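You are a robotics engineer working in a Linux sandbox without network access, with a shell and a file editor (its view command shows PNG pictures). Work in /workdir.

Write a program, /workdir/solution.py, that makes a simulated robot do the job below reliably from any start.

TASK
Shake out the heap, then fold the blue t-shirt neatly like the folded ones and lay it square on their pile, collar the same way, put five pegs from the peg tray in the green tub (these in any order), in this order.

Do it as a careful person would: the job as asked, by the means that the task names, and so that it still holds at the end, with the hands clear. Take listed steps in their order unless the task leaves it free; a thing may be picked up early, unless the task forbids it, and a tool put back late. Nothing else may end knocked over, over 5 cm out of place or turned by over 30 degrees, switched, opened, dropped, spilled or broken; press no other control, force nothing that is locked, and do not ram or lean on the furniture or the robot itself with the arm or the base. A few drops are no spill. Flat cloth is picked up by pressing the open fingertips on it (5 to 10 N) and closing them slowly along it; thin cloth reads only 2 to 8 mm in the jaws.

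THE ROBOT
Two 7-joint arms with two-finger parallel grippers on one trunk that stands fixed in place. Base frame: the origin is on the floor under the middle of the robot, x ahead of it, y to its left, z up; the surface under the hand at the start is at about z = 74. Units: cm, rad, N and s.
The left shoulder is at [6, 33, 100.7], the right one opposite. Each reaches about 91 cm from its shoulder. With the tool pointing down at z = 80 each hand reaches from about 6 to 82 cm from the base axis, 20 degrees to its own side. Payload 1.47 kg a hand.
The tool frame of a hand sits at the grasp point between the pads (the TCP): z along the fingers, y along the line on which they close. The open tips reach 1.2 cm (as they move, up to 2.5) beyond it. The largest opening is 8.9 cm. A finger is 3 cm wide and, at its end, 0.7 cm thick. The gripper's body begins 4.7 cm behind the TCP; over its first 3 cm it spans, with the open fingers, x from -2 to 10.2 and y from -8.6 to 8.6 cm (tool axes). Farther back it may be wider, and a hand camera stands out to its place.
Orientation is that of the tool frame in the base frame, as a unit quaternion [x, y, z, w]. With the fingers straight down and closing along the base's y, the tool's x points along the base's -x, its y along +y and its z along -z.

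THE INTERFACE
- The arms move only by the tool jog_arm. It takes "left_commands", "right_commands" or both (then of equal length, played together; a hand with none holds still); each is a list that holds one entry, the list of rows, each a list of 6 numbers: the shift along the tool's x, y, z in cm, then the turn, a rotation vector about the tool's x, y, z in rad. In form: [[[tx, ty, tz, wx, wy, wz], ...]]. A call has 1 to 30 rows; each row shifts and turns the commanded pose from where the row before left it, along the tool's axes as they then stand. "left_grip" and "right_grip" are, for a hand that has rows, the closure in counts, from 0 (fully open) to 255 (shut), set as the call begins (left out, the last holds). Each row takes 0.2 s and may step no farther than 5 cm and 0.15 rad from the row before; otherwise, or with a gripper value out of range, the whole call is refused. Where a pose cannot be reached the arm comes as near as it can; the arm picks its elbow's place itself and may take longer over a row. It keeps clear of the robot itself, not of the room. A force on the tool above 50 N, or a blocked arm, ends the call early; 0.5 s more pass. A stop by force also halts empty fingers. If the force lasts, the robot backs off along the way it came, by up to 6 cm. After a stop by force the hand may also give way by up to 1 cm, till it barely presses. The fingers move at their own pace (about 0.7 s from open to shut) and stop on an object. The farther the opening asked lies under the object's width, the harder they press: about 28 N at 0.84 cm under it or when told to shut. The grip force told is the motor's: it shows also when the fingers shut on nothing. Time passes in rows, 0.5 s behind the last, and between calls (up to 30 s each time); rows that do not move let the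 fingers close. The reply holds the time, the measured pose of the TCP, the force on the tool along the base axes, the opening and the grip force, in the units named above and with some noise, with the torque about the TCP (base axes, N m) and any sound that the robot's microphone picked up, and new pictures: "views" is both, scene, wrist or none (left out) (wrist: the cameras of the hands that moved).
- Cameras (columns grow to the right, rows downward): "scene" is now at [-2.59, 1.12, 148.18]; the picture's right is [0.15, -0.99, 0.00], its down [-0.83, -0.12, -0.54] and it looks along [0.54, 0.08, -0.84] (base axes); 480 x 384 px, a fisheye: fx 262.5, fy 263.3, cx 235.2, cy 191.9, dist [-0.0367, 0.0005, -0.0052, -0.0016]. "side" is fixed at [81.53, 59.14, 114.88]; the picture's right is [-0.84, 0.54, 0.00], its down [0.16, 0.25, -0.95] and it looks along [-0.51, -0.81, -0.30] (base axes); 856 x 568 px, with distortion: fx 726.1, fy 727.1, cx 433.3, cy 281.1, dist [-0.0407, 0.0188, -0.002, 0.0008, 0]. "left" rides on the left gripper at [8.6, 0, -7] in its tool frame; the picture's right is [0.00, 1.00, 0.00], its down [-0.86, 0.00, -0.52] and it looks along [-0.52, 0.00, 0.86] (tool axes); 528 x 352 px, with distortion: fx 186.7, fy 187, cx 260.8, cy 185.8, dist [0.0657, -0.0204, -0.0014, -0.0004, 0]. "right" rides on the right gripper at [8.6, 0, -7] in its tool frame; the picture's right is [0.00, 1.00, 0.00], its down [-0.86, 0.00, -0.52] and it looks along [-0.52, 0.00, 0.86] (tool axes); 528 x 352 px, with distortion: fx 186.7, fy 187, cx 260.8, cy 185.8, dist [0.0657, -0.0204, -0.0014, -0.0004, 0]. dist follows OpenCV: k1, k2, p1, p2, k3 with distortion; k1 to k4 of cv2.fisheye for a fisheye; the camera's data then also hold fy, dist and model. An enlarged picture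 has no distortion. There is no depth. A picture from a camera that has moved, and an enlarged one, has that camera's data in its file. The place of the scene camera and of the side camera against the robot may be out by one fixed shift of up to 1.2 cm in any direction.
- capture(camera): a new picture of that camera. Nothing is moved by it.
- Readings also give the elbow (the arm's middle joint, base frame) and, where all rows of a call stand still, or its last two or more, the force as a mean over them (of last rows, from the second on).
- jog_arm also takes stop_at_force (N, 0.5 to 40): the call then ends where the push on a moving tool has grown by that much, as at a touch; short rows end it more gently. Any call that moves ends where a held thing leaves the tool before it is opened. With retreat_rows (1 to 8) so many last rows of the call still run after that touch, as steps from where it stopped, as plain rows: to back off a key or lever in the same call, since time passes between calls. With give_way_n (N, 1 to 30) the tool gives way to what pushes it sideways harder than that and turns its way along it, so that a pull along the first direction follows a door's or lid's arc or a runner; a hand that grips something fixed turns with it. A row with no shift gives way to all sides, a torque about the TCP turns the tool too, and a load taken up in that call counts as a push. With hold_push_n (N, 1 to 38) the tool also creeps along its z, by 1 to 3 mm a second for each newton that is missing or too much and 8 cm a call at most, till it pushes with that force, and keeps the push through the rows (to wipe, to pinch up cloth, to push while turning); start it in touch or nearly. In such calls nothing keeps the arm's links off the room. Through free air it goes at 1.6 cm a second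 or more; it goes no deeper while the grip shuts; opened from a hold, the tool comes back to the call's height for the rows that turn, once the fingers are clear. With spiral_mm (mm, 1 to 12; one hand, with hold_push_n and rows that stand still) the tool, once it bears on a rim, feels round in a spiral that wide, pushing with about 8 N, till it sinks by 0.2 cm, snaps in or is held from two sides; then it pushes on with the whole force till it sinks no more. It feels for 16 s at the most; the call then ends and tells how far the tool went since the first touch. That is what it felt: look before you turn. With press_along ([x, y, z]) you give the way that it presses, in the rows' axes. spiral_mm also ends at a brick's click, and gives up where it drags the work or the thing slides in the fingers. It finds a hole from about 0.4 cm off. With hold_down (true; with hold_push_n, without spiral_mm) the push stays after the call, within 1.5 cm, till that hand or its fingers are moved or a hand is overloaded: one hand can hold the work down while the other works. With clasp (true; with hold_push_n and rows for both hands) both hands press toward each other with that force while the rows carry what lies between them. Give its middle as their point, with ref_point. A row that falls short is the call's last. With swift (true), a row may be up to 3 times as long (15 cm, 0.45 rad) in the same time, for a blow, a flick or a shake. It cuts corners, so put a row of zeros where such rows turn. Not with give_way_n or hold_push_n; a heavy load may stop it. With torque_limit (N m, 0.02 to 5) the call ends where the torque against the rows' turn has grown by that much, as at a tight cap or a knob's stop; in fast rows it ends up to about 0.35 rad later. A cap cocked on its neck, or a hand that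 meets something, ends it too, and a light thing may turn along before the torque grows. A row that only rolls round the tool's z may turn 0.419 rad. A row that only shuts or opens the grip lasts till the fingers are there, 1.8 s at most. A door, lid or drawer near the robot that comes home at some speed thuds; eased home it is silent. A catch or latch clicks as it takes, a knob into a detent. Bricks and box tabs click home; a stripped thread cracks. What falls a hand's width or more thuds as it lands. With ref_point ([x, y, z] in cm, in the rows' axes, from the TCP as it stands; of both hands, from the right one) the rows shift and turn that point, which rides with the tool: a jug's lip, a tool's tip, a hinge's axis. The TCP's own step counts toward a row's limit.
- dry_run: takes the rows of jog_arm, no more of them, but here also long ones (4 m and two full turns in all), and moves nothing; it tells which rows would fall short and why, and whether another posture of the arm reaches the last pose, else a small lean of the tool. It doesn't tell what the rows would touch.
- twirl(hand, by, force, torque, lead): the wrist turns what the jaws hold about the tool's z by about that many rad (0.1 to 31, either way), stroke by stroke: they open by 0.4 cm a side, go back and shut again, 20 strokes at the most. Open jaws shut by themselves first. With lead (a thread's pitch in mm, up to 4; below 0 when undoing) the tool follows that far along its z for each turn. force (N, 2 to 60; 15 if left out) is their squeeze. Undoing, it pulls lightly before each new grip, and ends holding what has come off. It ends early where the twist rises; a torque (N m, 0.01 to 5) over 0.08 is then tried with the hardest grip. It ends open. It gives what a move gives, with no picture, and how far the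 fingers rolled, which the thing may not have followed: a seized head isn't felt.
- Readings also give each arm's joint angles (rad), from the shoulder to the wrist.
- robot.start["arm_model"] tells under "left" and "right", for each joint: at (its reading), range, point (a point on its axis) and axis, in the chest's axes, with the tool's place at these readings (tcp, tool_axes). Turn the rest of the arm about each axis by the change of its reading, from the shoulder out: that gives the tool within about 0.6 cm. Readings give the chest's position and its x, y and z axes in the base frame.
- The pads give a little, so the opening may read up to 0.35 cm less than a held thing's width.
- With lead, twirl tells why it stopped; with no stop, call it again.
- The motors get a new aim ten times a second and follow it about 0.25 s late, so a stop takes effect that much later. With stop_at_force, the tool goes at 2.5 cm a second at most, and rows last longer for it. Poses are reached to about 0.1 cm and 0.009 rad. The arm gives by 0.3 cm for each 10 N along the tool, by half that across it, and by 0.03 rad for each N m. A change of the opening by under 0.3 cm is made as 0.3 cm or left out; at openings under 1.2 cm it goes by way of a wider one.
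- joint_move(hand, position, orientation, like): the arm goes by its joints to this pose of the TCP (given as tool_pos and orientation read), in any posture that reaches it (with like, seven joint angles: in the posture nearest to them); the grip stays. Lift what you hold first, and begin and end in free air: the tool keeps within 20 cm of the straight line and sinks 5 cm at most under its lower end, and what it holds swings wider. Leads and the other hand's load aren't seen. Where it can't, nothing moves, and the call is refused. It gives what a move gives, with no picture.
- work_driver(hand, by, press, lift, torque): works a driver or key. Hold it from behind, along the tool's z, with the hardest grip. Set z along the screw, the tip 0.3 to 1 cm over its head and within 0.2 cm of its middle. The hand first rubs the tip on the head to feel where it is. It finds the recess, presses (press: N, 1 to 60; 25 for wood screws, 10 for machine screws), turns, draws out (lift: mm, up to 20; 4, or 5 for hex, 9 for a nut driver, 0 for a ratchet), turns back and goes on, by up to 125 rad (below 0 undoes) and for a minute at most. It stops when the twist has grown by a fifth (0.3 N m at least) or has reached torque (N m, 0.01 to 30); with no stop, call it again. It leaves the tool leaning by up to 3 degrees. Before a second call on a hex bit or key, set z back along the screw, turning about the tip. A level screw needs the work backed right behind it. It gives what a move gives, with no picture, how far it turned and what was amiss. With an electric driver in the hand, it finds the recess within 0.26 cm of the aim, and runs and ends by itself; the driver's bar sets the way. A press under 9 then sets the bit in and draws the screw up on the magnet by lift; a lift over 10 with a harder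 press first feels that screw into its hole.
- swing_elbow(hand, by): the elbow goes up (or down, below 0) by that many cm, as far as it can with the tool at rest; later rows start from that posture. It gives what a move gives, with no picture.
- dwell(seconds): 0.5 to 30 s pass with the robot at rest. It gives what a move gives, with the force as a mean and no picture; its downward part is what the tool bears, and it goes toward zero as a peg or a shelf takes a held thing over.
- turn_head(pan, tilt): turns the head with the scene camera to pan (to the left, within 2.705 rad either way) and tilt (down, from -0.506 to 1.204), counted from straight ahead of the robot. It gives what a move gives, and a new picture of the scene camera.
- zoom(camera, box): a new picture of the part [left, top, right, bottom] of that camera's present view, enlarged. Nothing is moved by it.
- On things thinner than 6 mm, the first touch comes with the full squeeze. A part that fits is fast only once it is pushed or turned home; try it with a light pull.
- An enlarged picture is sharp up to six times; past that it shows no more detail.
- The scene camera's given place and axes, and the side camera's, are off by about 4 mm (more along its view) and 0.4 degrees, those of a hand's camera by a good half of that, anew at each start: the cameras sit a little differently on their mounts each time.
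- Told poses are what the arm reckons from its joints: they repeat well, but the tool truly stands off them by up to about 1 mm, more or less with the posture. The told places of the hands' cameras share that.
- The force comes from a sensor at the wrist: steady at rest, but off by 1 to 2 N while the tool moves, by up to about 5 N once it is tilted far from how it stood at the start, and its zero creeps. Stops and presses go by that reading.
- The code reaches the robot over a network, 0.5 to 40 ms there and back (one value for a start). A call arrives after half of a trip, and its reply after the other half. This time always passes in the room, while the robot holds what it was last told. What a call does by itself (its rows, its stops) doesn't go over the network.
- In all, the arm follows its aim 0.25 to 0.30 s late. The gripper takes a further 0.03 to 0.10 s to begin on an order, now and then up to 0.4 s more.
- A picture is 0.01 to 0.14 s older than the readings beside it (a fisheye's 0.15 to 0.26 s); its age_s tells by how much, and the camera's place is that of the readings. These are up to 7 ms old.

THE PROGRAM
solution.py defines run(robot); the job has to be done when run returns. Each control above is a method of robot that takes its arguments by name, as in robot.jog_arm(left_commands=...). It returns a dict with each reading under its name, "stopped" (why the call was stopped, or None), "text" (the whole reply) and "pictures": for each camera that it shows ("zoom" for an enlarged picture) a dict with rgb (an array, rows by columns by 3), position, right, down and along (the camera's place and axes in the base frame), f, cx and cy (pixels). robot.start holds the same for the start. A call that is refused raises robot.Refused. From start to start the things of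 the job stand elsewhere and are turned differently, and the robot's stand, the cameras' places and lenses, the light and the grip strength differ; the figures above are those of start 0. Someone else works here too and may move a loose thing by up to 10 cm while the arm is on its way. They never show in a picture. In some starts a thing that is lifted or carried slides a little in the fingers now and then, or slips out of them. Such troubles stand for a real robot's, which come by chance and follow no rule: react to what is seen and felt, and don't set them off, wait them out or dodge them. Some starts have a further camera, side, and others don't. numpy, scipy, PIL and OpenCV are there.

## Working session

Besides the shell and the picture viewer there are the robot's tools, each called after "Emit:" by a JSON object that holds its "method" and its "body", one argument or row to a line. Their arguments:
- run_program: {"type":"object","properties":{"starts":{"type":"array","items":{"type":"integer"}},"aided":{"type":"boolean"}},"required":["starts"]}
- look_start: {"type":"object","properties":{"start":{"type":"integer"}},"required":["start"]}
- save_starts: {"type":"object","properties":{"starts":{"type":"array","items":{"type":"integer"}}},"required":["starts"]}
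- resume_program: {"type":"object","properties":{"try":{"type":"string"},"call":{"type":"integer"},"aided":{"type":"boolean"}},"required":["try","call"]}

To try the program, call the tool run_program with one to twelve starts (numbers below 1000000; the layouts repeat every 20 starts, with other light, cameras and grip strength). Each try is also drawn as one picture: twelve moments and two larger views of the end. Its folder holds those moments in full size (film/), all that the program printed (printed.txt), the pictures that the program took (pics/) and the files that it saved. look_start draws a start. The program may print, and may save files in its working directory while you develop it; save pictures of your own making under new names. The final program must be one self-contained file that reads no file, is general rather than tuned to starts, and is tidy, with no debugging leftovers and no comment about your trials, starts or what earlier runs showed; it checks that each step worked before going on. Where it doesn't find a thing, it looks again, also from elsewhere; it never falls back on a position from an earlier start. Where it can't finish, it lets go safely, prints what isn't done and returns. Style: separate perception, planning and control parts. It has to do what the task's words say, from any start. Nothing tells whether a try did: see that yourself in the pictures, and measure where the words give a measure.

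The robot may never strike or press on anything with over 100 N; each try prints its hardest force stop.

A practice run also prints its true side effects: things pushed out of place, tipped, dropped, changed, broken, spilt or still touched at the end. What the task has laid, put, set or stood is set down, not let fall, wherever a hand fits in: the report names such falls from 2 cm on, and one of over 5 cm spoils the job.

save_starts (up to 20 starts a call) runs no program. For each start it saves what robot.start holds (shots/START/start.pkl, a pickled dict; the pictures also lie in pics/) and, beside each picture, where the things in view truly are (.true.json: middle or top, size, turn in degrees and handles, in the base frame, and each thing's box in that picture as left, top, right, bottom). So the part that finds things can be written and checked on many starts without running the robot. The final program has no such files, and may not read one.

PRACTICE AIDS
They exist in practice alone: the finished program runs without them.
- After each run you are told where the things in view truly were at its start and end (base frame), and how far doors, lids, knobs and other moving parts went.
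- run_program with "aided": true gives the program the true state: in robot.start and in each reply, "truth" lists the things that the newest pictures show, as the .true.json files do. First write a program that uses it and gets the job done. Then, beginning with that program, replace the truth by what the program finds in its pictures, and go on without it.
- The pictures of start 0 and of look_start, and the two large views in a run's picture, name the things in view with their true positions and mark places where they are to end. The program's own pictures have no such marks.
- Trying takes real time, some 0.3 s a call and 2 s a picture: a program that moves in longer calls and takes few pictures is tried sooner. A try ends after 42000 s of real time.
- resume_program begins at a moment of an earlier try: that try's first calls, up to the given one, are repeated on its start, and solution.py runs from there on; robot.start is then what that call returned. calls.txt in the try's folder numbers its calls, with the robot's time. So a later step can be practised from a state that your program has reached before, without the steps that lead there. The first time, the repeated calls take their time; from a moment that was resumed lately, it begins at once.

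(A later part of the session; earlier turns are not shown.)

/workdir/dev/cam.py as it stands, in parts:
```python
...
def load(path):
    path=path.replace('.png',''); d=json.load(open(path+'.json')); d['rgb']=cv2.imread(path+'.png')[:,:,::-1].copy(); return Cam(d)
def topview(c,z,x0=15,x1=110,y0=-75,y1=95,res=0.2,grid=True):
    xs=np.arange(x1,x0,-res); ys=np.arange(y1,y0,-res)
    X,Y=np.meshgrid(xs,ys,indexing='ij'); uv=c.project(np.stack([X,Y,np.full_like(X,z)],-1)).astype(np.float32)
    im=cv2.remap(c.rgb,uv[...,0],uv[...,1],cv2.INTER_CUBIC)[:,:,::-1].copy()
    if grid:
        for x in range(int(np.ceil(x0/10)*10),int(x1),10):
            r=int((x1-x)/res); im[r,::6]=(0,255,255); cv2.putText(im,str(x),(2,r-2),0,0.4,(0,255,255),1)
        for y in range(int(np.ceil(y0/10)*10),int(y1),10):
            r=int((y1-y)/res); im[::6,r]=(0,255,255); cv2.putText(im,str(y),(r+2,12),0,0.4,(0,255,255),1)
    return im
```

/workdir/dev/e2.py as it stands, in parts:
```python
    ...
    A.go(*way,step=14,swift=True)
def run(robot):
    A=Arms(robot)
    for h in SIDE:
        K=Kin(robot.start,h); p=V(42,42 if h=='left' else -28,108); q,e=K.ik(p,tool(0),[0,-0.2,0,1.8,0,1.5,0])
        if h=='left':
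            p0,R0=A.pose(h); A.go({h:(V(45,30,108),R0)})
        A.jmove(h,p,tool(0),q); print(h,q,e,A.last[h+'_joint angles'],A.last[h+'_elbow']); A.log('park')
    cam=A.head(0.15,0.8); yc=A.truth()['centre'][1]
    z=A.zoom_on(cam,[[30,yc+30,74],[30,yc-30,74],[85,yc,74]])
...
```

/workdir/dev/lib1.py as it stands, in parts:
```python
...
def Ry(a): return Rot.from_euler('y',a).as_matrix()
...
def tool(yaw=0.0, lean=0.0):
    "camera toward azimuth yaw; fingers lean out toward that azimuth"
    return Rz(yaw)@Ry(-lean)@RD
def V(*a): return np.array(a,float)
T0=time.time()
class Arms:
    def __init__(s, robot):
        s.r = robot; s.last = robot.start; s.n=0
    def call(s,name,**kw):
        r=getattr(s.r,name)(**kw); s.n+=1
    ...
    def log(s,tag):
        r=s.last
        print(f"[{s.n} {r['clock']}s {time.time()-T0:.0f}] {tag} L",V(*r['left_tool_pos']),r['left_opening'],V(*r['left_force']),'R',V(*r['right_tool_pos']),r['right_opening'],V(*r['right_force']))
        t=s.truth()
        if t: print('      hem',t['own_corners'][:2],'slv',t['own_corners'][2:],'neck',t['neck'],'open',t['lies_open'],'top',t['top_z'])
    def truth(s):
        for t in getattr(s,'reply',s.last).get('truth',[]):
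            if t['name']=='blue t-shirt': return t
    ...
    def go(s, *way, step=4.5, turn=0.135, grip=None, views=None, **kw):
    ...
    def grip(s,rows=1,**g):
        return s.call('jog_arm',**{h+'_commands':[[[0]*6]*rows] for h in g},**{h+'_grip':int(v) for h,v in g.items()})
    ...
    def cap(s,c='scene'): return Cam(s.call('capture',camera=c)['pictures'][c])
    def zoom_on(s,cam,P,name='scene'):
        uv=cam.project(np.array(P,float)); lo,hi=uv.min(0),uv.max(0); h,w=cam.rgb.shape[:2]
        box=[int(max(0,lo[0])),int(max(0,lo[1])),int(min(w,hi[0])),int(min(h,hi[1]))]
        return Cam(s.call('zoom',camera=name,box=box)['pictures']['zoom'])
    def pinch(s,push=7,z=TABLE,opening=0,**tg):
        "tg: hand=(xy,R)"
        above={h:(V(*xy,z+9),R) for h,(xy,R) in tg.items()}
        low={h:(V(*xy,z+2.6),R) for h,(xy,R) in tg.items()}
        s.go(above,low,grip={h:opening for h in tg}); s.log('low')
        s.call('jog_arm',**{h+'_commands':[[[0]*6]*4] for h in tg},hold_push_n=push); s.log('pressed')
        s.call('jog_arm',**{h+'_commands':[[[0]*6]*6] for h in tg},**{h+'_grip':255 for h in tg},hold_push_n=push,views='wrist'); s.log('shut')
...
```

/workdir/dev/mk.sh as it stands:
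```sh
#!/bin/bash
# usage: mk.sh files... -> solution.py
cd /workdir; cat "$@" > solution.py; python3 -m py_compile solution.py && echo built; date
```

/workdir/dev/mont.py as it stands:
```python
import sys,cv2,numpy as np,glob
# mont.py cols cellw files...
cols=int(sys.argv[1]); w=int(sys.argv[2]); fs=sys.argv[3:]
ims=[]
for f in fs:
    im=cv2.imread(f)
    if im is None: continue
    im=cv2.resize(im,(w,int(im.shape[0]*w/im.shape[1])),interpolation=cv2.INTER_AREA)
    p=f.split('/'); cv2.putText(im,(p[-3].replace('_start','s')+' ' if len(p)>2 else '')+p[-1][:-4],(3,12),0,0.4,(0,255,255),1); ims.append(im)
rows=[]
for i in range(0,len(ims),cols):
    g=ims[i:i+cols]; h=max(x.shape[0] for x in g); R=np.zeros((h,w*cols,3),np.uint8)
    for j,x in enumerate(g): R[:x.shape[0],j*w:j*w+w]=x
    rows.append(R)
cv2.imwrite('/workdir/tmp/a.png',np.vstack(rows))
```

View /workdir/tmp/a.png

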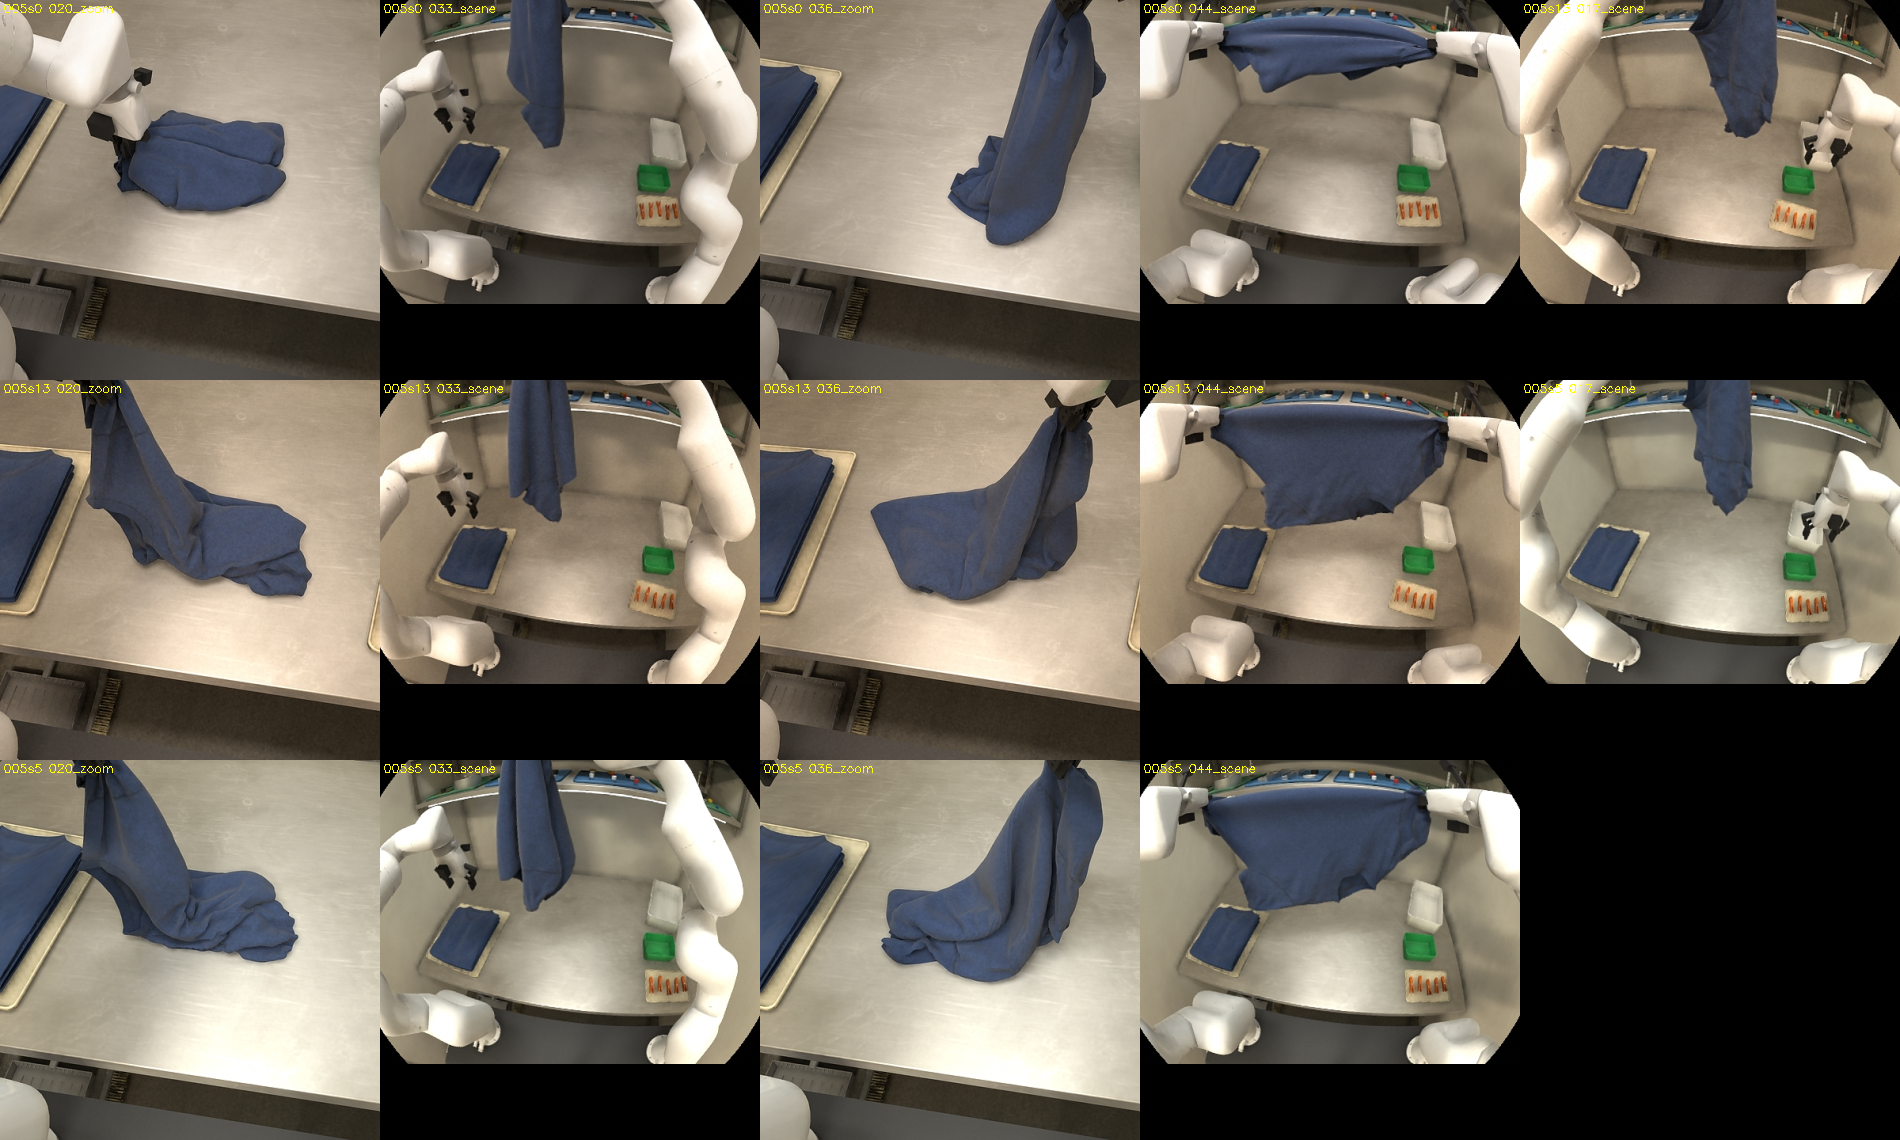

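```bash
cd /workdir; python3 - <<'EOF'
s=open('dev/lib1.py').read()
s=s.replace("T0=time.time()\n","T0=time.time()\n_LOG=open('log.txt','w')\nimport builtins\ndef print(*a): builtins.print(*a,file=_LOG,flush=True)\n")
open('dev/lib1.py','w').write(s)
s=open('dev/e2.py').read()
open('dev/e2lib.py','w').write(s[:s.index('def run(')])
EOF
cat > dev/e3.py <<'EOF'
def run(robot):
    A=Arms(robot); yc=10
    cam=A.cap()
    A.zoom_on(cam,[[46,45,145],[46,-25,145],[46,10,92]])
    A.go({'left':(V(64,38,118),tool(0,0.7)),'right':(V(64,-18,118),tool(0,0.7))},{'left':(V(36,38,86),tool(0,0.3)),'right':(V(36,-18,86),tool(0,0.3))}); A.log('laid')
    z=A.zoom_on(cam,[[25,yc+38,74],[25,yc-38,74],[90,yc,74]])
    A.go({'left':(V(36,30,80),tool(0,0.2))}); A.grip(left=0)
    t=A.truth(); g=V(*t['own_corners'][2][:2]); c=V(*t['centre'][:2]); u=(c-g)/np.linalg.norm(c-g); g=g+1.5*u
    A.go({'left':(V(36,30,92),tool(0))},{'left':(V(*g,90),tool(0,0.2))},views='both'); A.log('above')
    A.pinch(left=(g,tool(0,0.2)))
    A.go({'left':(V(*g,90),tool(0,0.2))},{'left':(V(46,yc+24,142),tool(-0.2,1.3)),'right':(V(46,yc-24,142),tool(0.2,1.3))}); A.log('up')
    for w in (28,30,31.5):
        A.go({'left':(V(46,yc+w,142),None),'right':(V(46,yc-w,142),None)}); A.log('apart')
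        if abs(A.last['left_force'][1])>2.5: break
    w=w-0.5
    A.zoom_on(cam,[[46,45,145],[46,-25,145],[46,10,78]])
    try: A.cap('side')
    except robot.Refused: pass
    def both(x,z,l,**k): return dict({'left':(V(x,yc+w,z),tool(0,l)),'right':(V(x,yc-w,z),tool(0,l))},**k)
    A.go(both(34,138,1.1),both(32,126,0.7),both(76,86,0.7),both(78,80,0.7)); A.log('laid')
    z=A.zoom_on(cam,[[25,yc+38,74],[25,yc-38,74],[90,yc,74]])
    A.grip(left=0,right=0)
    A.go(both(78,92,0.7),{'left':(V(45,45,105),tool(0)),'right':(V(42,-30,105),tool(0))}); A.log('free')
    z=A.zoom_on(cam,[[25,yc+38,74],[25,yc-38,74],[90,yc,74]])
EOF
dev/mk.sh dev/lib1.py dev/camc.py dev/kin.py dev/e2lib.py dev/e3.py; tail -2 runs/005_start13/calls.txt
```

```text
built
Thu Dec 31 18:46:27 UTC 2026
34 79.3 s jog_arm
35 80.5 s jog_arm
```

Emit:
{"method": "resume_program", "body": {
  "try": "005_start13",
  "call": 35,
  "aided": true
}}

```text
start 13: the program ran to its end; ended at 113 s after 20 calls; force stops 0; side effects: none; picture: runs/006_start13/film.png
truly, at the start (base frame, cm): blue t-shirt middle [54.7, 9.7, 78.4], its own corners (two of the hem, then the upper outer ends) [[45.2, 8.8, 74.5], [55.7, 11.5, 74.2], [46.7, -3.0, 75.1], [47.7, 15.7, 74.1]], the middle of its top edge [65.6, 6.5, 74.5], 12% lying open; peg middle [40.9, -22.3, 75.3], turned 77.0 degrees; tub top [57.7, -32.7, 74.4], turned -94.0 degrees; peg middle [38.1, -29.9, 75.3], turned 78.0 degrees; peg middle [37.7, -38.0, 75.3], turned 80.0 degrees; peg middle [37.9, -34.0, 75.3], turned 71.0 degrees; peg middle [40.7, -26.4, 75.3], turned 70.0 degrees; peg tray middle [38.9, -30.1, 74.6], turned 75.0 degrees; green tub middle [57.7, -32.7, 77.0], turned -94.0 degrees
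truly, at the end (base frame, cm): blue t-shirt middle [69.6, 8.9, 74.8], its own corners (two of the hem, then the upper outer ends) [[42.9, -19.9, 74.2], [34.3, 26.8, 74.5], [81.7, 41.5, 74.4], [79.4, -21.1, 74.1]], the middle of its top edge [75.7, 15.1, 74.2], 72% lying open; peg middle [40.9, -22.3, 75.3], turned 77.0 degrees; tub top [57.7, -32.7, 74.4], turned -94.0 degrees; peg middle [38.1, -29.9, 75.3], turned 78.0 degrees; peg middle [37.7, -38.0, 75.3], turned 80.0 degrees; peg middle [37.9, -34.0, 75.3], turned 71.0 degrees; peg middle [40.7, -26.4, 75.3], turned 70.0 degrees; folded t-shirt middle [50.1, 54.3, 77.4], turned -88.0 degrees; peg tray middle [38.9, -30.1, 74.6], turned 75.0 degrees; folded t-shirt middle [51.2, 54.8, 75.4], turned -88.0 degrees; linen tray middle [50.5, 54.4, 74.6], turned -88.0 degrees; green tub middle [57.7, -32.7, 77.0], turned -94.0 degrees
```

```bash
cd /workdir; ls runs runs/006_start13 runs/006_start13/pics | grep -v json | xargs; cut -c1-170 runs/006_start13/log.txt; python3 dev/mont.py 3 520 runs/006_start13/pics/*zoom.png runs/006_start13/pics/*side.png
```

```text
runs: 002_start1 003_start0 004_start0 005_start0 005_start13 005_start17 005_start5 006_start13 runs/006_start13: calls.txt film film.png log.txt pics printed.txt solution.py runs/006_start13/pics: 046_left.png 046_right.png 046_scene.png 047_scene.png 048_zoom.png 050_zoom.png 054_left.png 054_scene.png 057_left.png 063_zoom.png 064_side.png 066_zoom.png 070_zoom.png
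[3 84.6s 1053] laid L [36.2 38.1 85.9] 0.61 [ 0.5 -0.2 -0.5] R [ 35.9 -17.7  86. ] 0.4 [-0.1  0.6  0.1]
      hem [[60.8, 8.5, 75.7], [39.1, 41.2, 78.5]] slv [[60.6, 28.8, 74.1], [35.9, -20.1, 78.2]] neck [61.2, -5.2, 74.2] open 0.42 top 87.0
[7 89.8s 1166] above L [59.5 27.6 90.1] 8.88 [-0.3  0.4 -0.4] R [ 35.9 -17.9  86. ] 0.4 [-0.3  0.3  0. ]
      hem [[61.1, 8.3, 75.6], [41.0, 37.0, 77.5]] slv [[60.5, 28.8, 74.1], [35.9, -20.3, 78.3]] neck [61.3, -5.5, 74.2] open 0.46 top 87.0
[8 91.2s 1196] low L [59.5 27.6 76.6] 8.88 [ 0.4  0.2 -0.4] R [ 35.9 -17.9  86. ] 0.4 [0.  0.3 0. ]
      hem [[61.1, 8.3, 75.6], [41.0, 37.0, 77.5]] slv [[60.5, 28.8, 74.1], [35.9, -20.3, 78.3]] neck [61.3, -5.5, 74.2] open 0.46 top 87.0
[9 92.7s 1230] pressed L [59.9 27.6 75.6] 8.93 [-0.3  0.2  3.1] R [ 35.9 -17.9  86. ] 0.4 [-0.2  0.2 -0.1]
      hem [[61.1, 8.3, 75.6], [41.0, 37.0, 77.5]] slv [[60.4, 28.8, 74.1], [35.9, -20.3, 78.3]] neck [61.4, -5.5, 74.2] open 0.46 top 87.0
[10 96.7s 1327] shut L [59.9 27.5 76.9] 0.83 [ 0.1 -1.   7. ] R [ 35.9 -17.9  86. ] 0.4 [-0.1  0.2 -0.1]
      hem [[62.7, 11.1, 75.5], [40.5, 37.2, 77.5]] slv [[61.8, 27.5, 75.2], [36.5, -20.3, 78.5]] neck [63.6, -2.5, 74.7] open 0.45 top 87.0
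[11 100.6s 1409] up L [ 46.1  33.8 141.6] 0.83 [ 0.3 -0.4 -1.1] R [ 46.2 -13.8 142. ] 0.4 [-1.  -0.4  0.4]
      hem [[42.7, 24.4, 126.5], [44.9, 26.1, 90.6]] slv [[48.5, 33.4, 142.5], [51.4, -16.4, 137.2]] neck [57.0, 12.6, 122.2] open 0.19 top 144.6
[12 101.5s 1426] apart L [ 46.  38. 142.] 0.83 [ 0.1 -1.4 -0.7] R [ 46. -18. 142.] 0.4 [-1.   0.4  0.3]
      hem [[54.6, -16.8, 100.6], [45.0, 25.7, 92.4]] slv [[48.3, 37.5, 142.9], [51.7, -19.6, 136.8]] neck [51.1, 13.2, 124.7] open 0.13 top 145.0
[13 102.3s 1441] apart L [ 46.1  39.8 141.9] 0.83 [ 0.3 -4.5 -0.7] R [ 46.  -19.8 141.9] 0.45 [-1.1  3.5  0. ]
      hem [[46.4, -18.7, 100.8], [46.0, 26.1, 93.9]] slv [[48.4, 39.3, 142.8], [52.1, -20.1, 136.7]] neck [51.7, 13.3, 126.8] open 0.13 top 144.9
[16 107.5s 1558] laid L [77.9 39.8 80.2] 0.83 [ 0.7 -4.6  0.4] R [ 77.8 -19.3  80. ] 0.45 [-0.4  4.   0.4]
      hem [[42.8, -19.8, 74.2], [34.4, 26.8, 74.5]] slv [[80.4, 39.9, 79.6], [79.1, -21.3, 74.1]] neck [76.1, 14.8, 74.6] open 0.68 top 82.1
[19 113.1s 1624] free L [ 44.9  45.1 104.8] 8.88 [ 0.1  0.  -0.4] R [ 42.  -30.  105.1] 8.88 [-0.3  0.3  0. ]
      hem [[42.9, -19.9, 74.2], [34.3, 26.8, 74.5]] slv [[81.7, 41.5, 74.4], [79.4, -21.1, 74.1]] neck [75.7, 15.1, 74.2] open 0.72 top 79.7
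```

View /workdir/tmp/a.png

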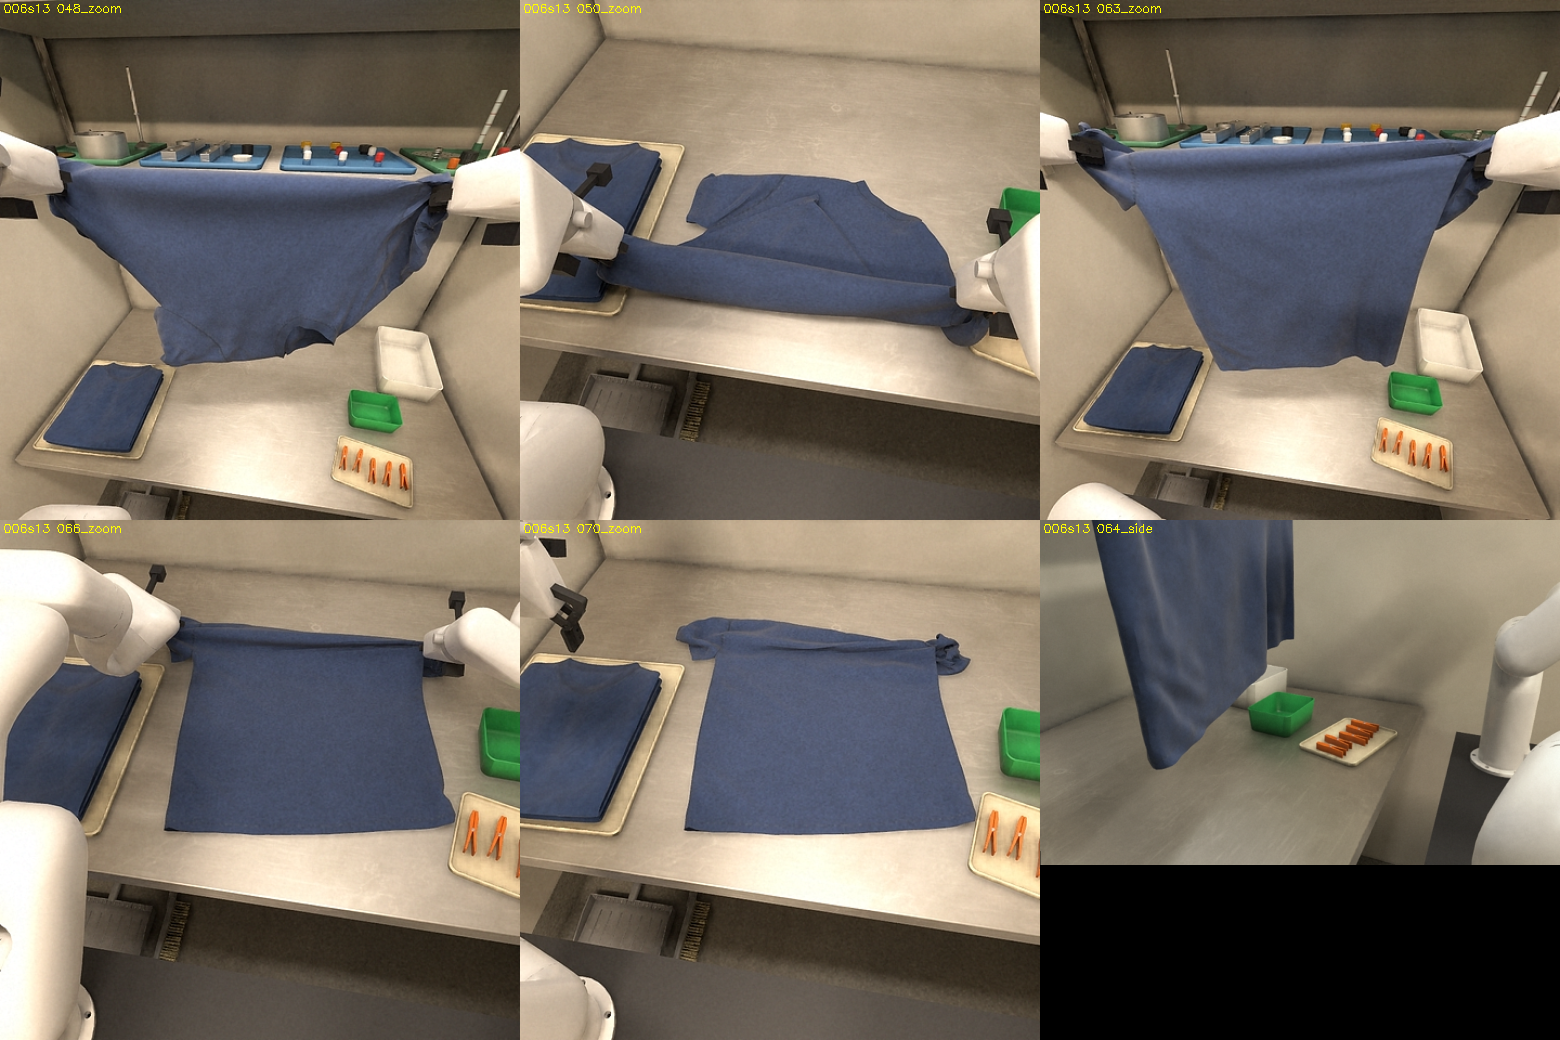

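```bash
cd /workdir
cat > dev/e4.py <<'EOF'
def run(robot):
    A=Arms(robot); yc=10
    cam=A.cap(); t=A.truth()
    gl=V(34.3+1.3,26.8-1.5); gr=V(42.9+1.5,-19.9+2.3)
    A.go({'left':(V(*gl,90),tool(-1.4)),'right':(V(*gr,90),tool(0.15))},grip={'left':140,'right':140},views='wrist'); A.log('above')
    A.pinch(opening=140,left=(gl,tool(-1.4)),right=(gr,tool(0.15)))
    A.go({'left':(V(*gl,84),None),'right':(V(*gr,84),None)},views='both'); A.log('lift')
    w=21
    def both(x,z,l,**k): return dict({'left':(V(x,yc+w,z),Ry(-l)@tool(-1.57)),'right':(V(x,yc-w,z),tool(0,l))},**k)
    A.go(both(46,110,0.3),both(46,142,1.3)); A.log('up')
    for w in (22,23,24):
        A.go(both(46,142,1.3)); A.log('apart')
        if abs(A.last['left_force'][1])>1.8: break
    A.zoom_on(cam,[[46,45,145],[46,-25,145],[46,10,78]])
    A.go(both(56,146,1.3),both(40,136,1.3),both(56,146,1.3),both(44,142,1.3),step=14,swift=True); A.log('shaken')
    A.zoom_on(cam,[[46,45,145],[46,-25,145],[46,10,78]])
    A.go(both(27,138,1.3),both(83,82,0.7),both(85,79,0.7)); A.log('laid')
    z=A.zoom_on(cam,[[22,yc+38,74],[22,yc-38,74],[90,yc,74]])
    A.grip(left=140,right=140)
    A.go(both(85,90,0.7),{'left':(V(45,48,105),tool(0)),'right':(V(42,-32,105),tool(0))}); A.log('free')
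    z=A.zoom_on(cam,[[22,yc+38,74],[22,yc-38,74],[90,yc,74]])
    z=A.zoom_on(cam,[[22,yc+15,74],[22,yc-15,74],[45,yc,74]])
EOF
dev/mk.sh dev/lib1.py dev/camc.py dev/kin.py dev/e2lib.py dev/e4.py; tail -2 runs/006_start13/calls.txt
```

```text
built
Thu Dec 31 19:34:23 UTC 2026
54 113.1 s jog_arm
55 113.2 s zoom
```

Emit:
{"method": "resume_program", "body": {
  "try": "006_start13",
  "call": 55,
  "aided": true
}}

```text
start 13: the program ran to its end; ended at 149 s after 18 calls; force stops 0; side effects: none; picture: runs/007_start13/film.png
truly, at the start (base frame, cm): blue t-shirt middle [54.7, 9.7, 78.4], its own corners (two of the hem, then the upper outer ends) [[45.2, 8.8, 74.5], [55.7, 11.5, 74.2], [46.7, -3.0, 75.1], [47.7, 15.7, 74.1]], the middle of its top edge [65.6, 6.5, 74.5], 12% lying open; peg middle [40.9, -22.3, 75.3], turned 77.0 degrees; tub top [57.7, -32.7, 74.4], turned -94.0 degrees; peg middle [38.1, -29.9, 75.3], turned 78.0 degrees; peg middle [37.7, -38.0, 75.3], turned 80.0 degrees; peg middle [37.9, -34.0, 75.3], turned 71.0 degrees; peg middle [40.7, -26.4, 75.3], turned 70.0 degrees; peg tray middle [38.9, -30.1, 74.6], turned 75.0 degrees; green tub middle [57.7, -32.7, 77.0], turned -94.0 degrees
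truly, at the end (base frame, cm): blue t-shirt middle [53.3, 12.9, 74.8], its own corners (two of the hem, then the upper outer ends) [[86.6, -10.4, 75.8], [87.9, 32.7, 76.3], [35.0, 35.9, 77.0], [29.7, -7.9, 76.0]], the middle of its top edge [39.6, 15.1, 74.2], 77% lying open; peg middle [40.9, -22.4, 75.3], turned 77.0 degrees; tub top [57.7, -32.7, 74.4], turned -94.0 degrees; peg middle [38.1, -29.9, 75.3], turned 78.0 degrees; peg middle [37.7, -38.0, 75.3], turned 80.0 degrees; peg middle [37.9, -34.0, 75.3], turned 71.0 degrees; peg middle [40.7, -26.4, 75.3], turned 70.0 degrees; folded t-shirt middle [50.1, 54.3, 77.4], turned -88.0 degrees; folded t-shirt middle [51.2, 54.8, 75.4], turned -88.0 degrees; peg tray middle [38.9, -30.1, 74.6], turned 75.0 degrees; linen tray middle [50.5, 54.4, 74.6], turned -88.0 degrees; green tub middle [57.7, -32.7, 77.0], turned -94.0 degrees
```

```bash
cd /workdir; d=$(ls -d runs/* | tail -1); cut -c1-170 $d/log.txt; python3 dev/mont.py 4 450 $(ls $d/pics/*.png | grep -v scene | tail -n +3)
```

```text
[2 116.0s 448] above L [35.6 25.3 90. ] 4.0 [ 0.3  0.  -0.3] R [ 44.5 -17.6  90. ] 3.97 [0.  0.  0.4]
      hem [[42.9, -19.9, 74.2], [34.3, 26.8, 74.5]] slv [[81.7, 41.5, 74.4], [79.4, -21.1, 74.1]] neck [75.7, 15.1, 74.2] open 0.72 top 79.7
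[3 117.4s 452] low L [35.7 25.3 76.6] 4.0 [-0.2 -0.2  1.3] R [ 44.4 -17.4  76.8] 4.0 [-0.3  0.5  5. ]
      hem [[42.7, -20.1, 74.1], [34.6, 26.9, 74.8]] slv [[81.7, 41.5, 74.4], [79.4, -21.1, 74.1]] neck [75.7, 15.1, 74.2] open 0.72 top 79.7
[4 118.8s 465] pressed L [35.9 25.2 76.5] 4.08 [0.6 1.4 7.4] R [ 44.4 -17.4  76.8] 3.97 [-2.2  1.5  8.2]
      hem [[42.7, -20.1, 74.1], [34.6, 26.8, 74.8]] slv [[81.7, 41.5, 74.4], [79.4, -21.1, 74.1]] neck [75.7, 15.1, 74.2] open 0.72 top 79.7
[5 125.4s 530] shut L [35.9 25.2 76.7] 0.35 [ 0.8 -0.1  6.8] R [ 44.4 -17.4  76.7] 0.45 [-1.   0.9  8. ]
      hem [[42.0, -17.9, 74.1], [35.6, 25.9, 75.3]] slv [[81.7, 41.5, 74.4], [79.4, -21.1, 74.1]] neck [75.5, 15.3, 74.2] open 0.71 top 79.6
[6 127.1s 548] lift L [35.5 25.4 83.6] 0.35 [ 0.4 -0.5 -0.4] R [ 44.3 -17.8  83.7] 0.45 [-0.2  1.  -0.2]
      hem [[41.9, -18.3, 81.0], [35.3, 26.0, 82.2]] slv [[81.2, 41.6, 74.5], [79.4, -21.0, 74.1]] neck [75.4, 15.3, 74.2] open 0.71 top 83.2
[7 131.7s 592] up L [ 45.7  31.1 142.1] 0.35 [-0.2 -0.4 -1.1] R [ 45.8 -11.2 142.1] 0.35 [-0.9 -0.2  0.5]
      hem [[47.2, -11.2, 138.9], [47.1, 31.8, 141.6]] slv [[48.5, 36.5, 87.7], [44.6, -11.3, 84.2]] neck [49.6, 14.9, 75.5] open 0.11 top 141.9
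[8 133.2s 606] apart L [ 46.1  32.  141.9] 0.35 [ 0.  -0.9 -1. ] R [ 46. -12. 142.] 0.4 [-0.9  0.5  0.3]
      hem [[47.4, -12.1, 138.8], [47.5, 32.7, 141.4]] slv [[47.5, 37.1, 87.7], [44.7, -11.5, 84.2]] neck [49.1, 14.6, 75.6] open 0.1 top 141.7
[9 134.1s 614] apart L [ 46.  33. 142.] 0.35 [ 0.  -2.6 -1.4] R [ 46.  -12.9 142. ] 0.45 [-0.8  1.4  0.4]
      hem [[47.3, -13.0, 138.8], [47.4, 33.7, 141.5]] slv [[45.4, 36.0, 87.9], [45.3, -12.8, 84.2]] neck [49.0, 14.5, 76.0] open 0.09 top 141.7
   SHORT right 1.0753604047016094 [ 44. -13. 142.] [ 44.7 -13.6 141.4] [-0.565, -0.935, 0.609, 1.957, 0.443, 0.681, 0.086]
[11 135.9s 628] shaken L [ 44.7  32.6 141.6] 0.35 [ 2.9 -3.  -2.8] R [ 44.7 -13.6 141.4] 0.32 [ 2.4 -1.6 -1.4]
      hem [[45.5, -13.6, 138.4], [46.1, 33.4, 141.1]] slv [[52.9, 38.4, 86.8], [53.6, -8.4, 82.8]] neck [59.5, 14.2, 78.9] open 0.22 top 141.4
[13 142.8s 685] laid L [84.9 33.2 79.8] 0.32 [-0.4 -0.8 -0.4] R [ 84.7 -12.6  79.8] 0.29 [-0.5  0.6  0.4]
      hem [[83.7, -12.6, 76.8], [85.8, 33.9, 78.7]] slv [[35.0, 35.9, 77.0], [29.7, -7.9, 76.0]] neck [39.6, 15.1, 74.2] open 0.75 top 79.3
[16 148.6s 700] free L [ 45.1  48.1 105.1] 4.03 [0.1 0.2 0.1] R [ 42.1 -32.1 104.8] 4.0 [-0.2  0.3 -0.1]
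      hem [[86.6, -10.4, 75.8], [87.9, 32.7, 76.3]] slv [[35.0, 35.9, 77.0], [29.7, -7.9, 76.0]] neck [39.6, 15.1, 74.2] open 0.77 top 78.6
```

View /workdir/tmp/a.png

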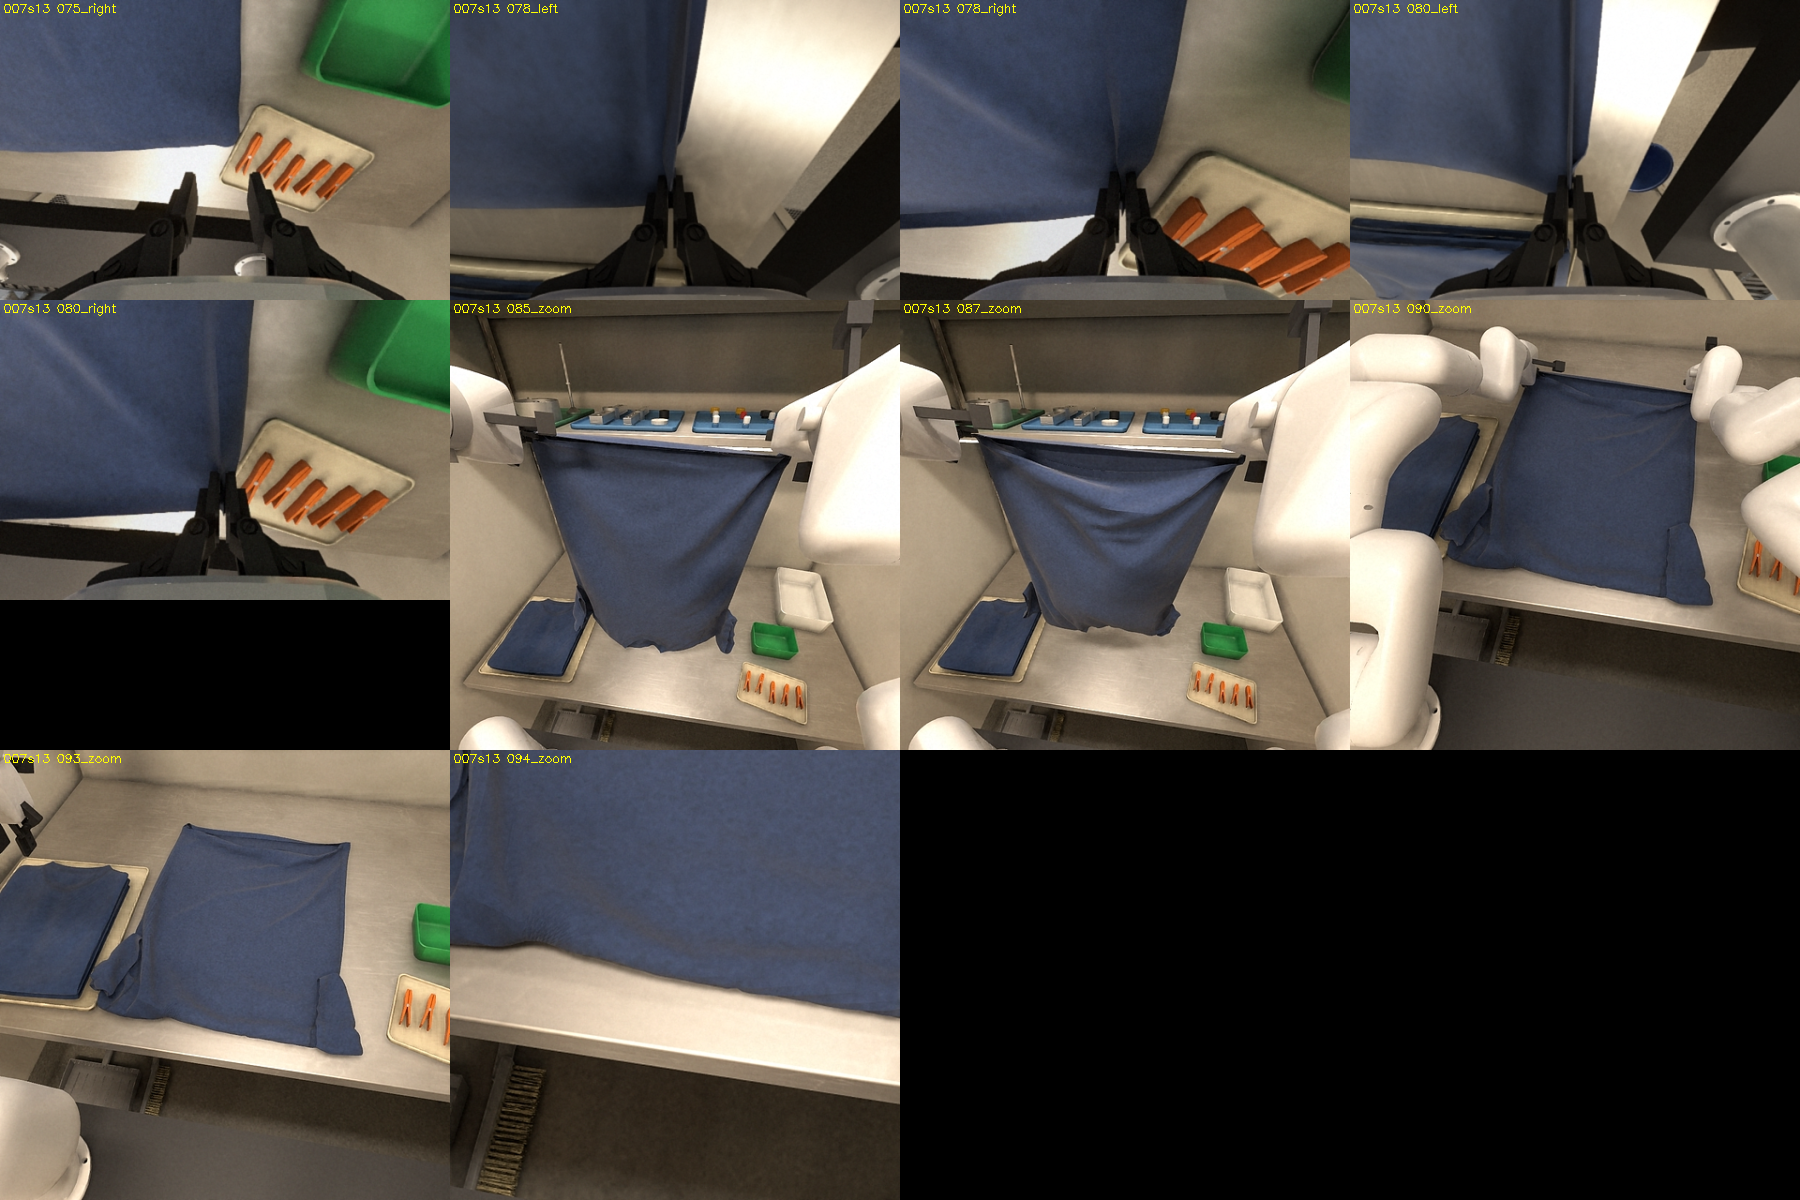

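```bash
cd /workdir
python3 -c "
import sys; sys.path.insert(0,'dev')
from cam import *
a=topview(load('runs/006_start13/pics/050_zoom'),74.5,20,100,-30,50,0.1)
b=topview(load('runs/006_start13/pics/070_zoom'),74.5,20,100,-30,50,0.1)
cv2.imwrite('tmp/a.png',np.hstack([a,b]))"
```

```text
Traceback (most recent call last):
  File "<string>", line 4, in <module>
    a=topview(load('runs/006_start13/pics/050_zoom'),74.5,20,100,-30,50,0.1)
  File "/workdir/dev/cam.py", line 35, in topview
    r=int((x1-x)/res); im[r,::6]=(0,255,255); cv2.putText(im,str(x),(2,r-2),0,0.4,(0,255,255),1)
                       ~~^^^^^^^
IndexError: index 800 is out of bounds for axis 0 with size 800
```

View /workdir/tmp/a.png

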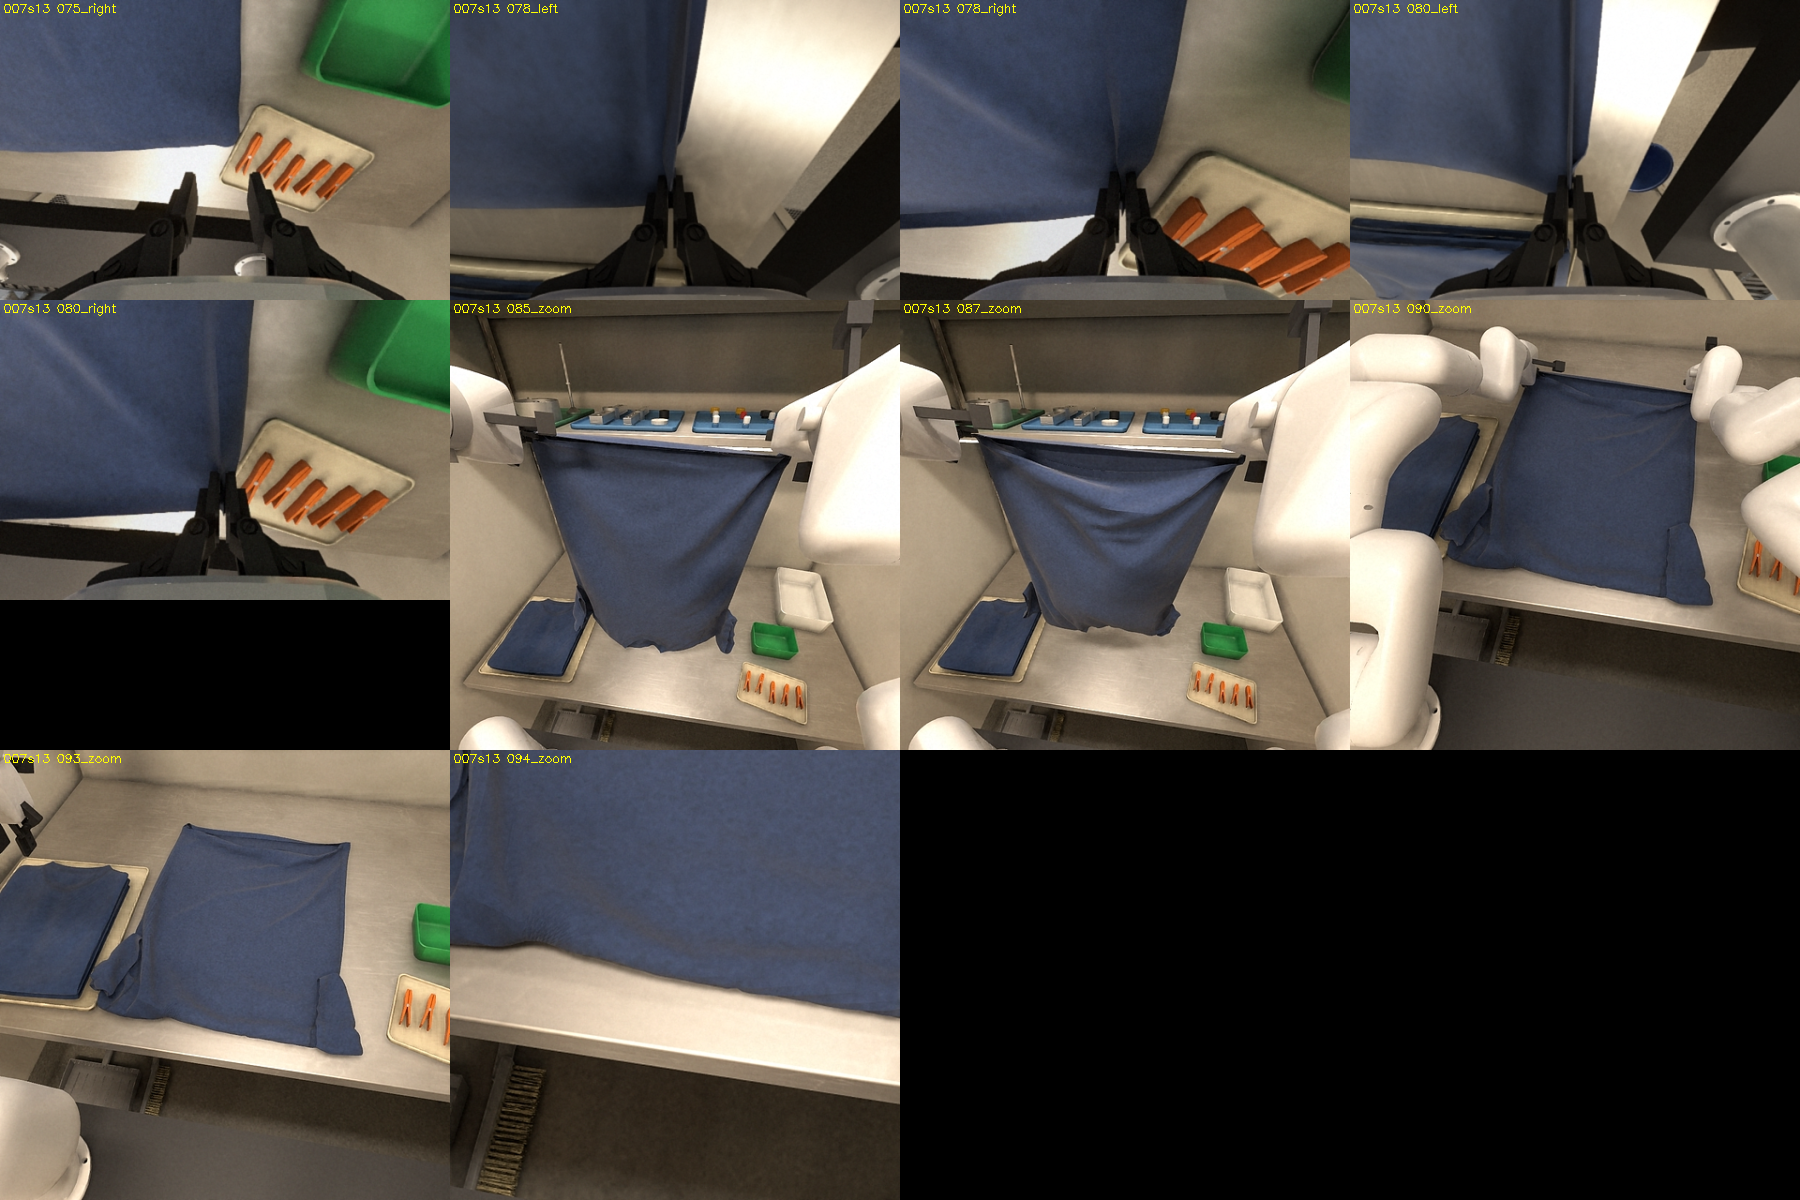

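```bash
cd /workdir; rm tmp/a.png; sed -i 's/r=int((x1-x)\/res);/r=min(int((x1-x)\/res),im.shape[0]-1);/; s/r=int((y1-y)\/res);/r=min(int((y1-y)\/res),im.shape[1]-1);/' dev/cam.py
python3 -c "
import sys; sys.path.insert(0,'dev')
from cam import *
a=topview(load('runs/006_start13/pics/050_zoom'),74.5,25,95,-30,50,0.125)
b=topview(load('runs/006_start13/pics/070_zoom'),74.5,25,95,-30,50,0.125)
cv2.imwrite('tmp/a.png',np.hstack([a,b]))"
```

```text
(no output)
```

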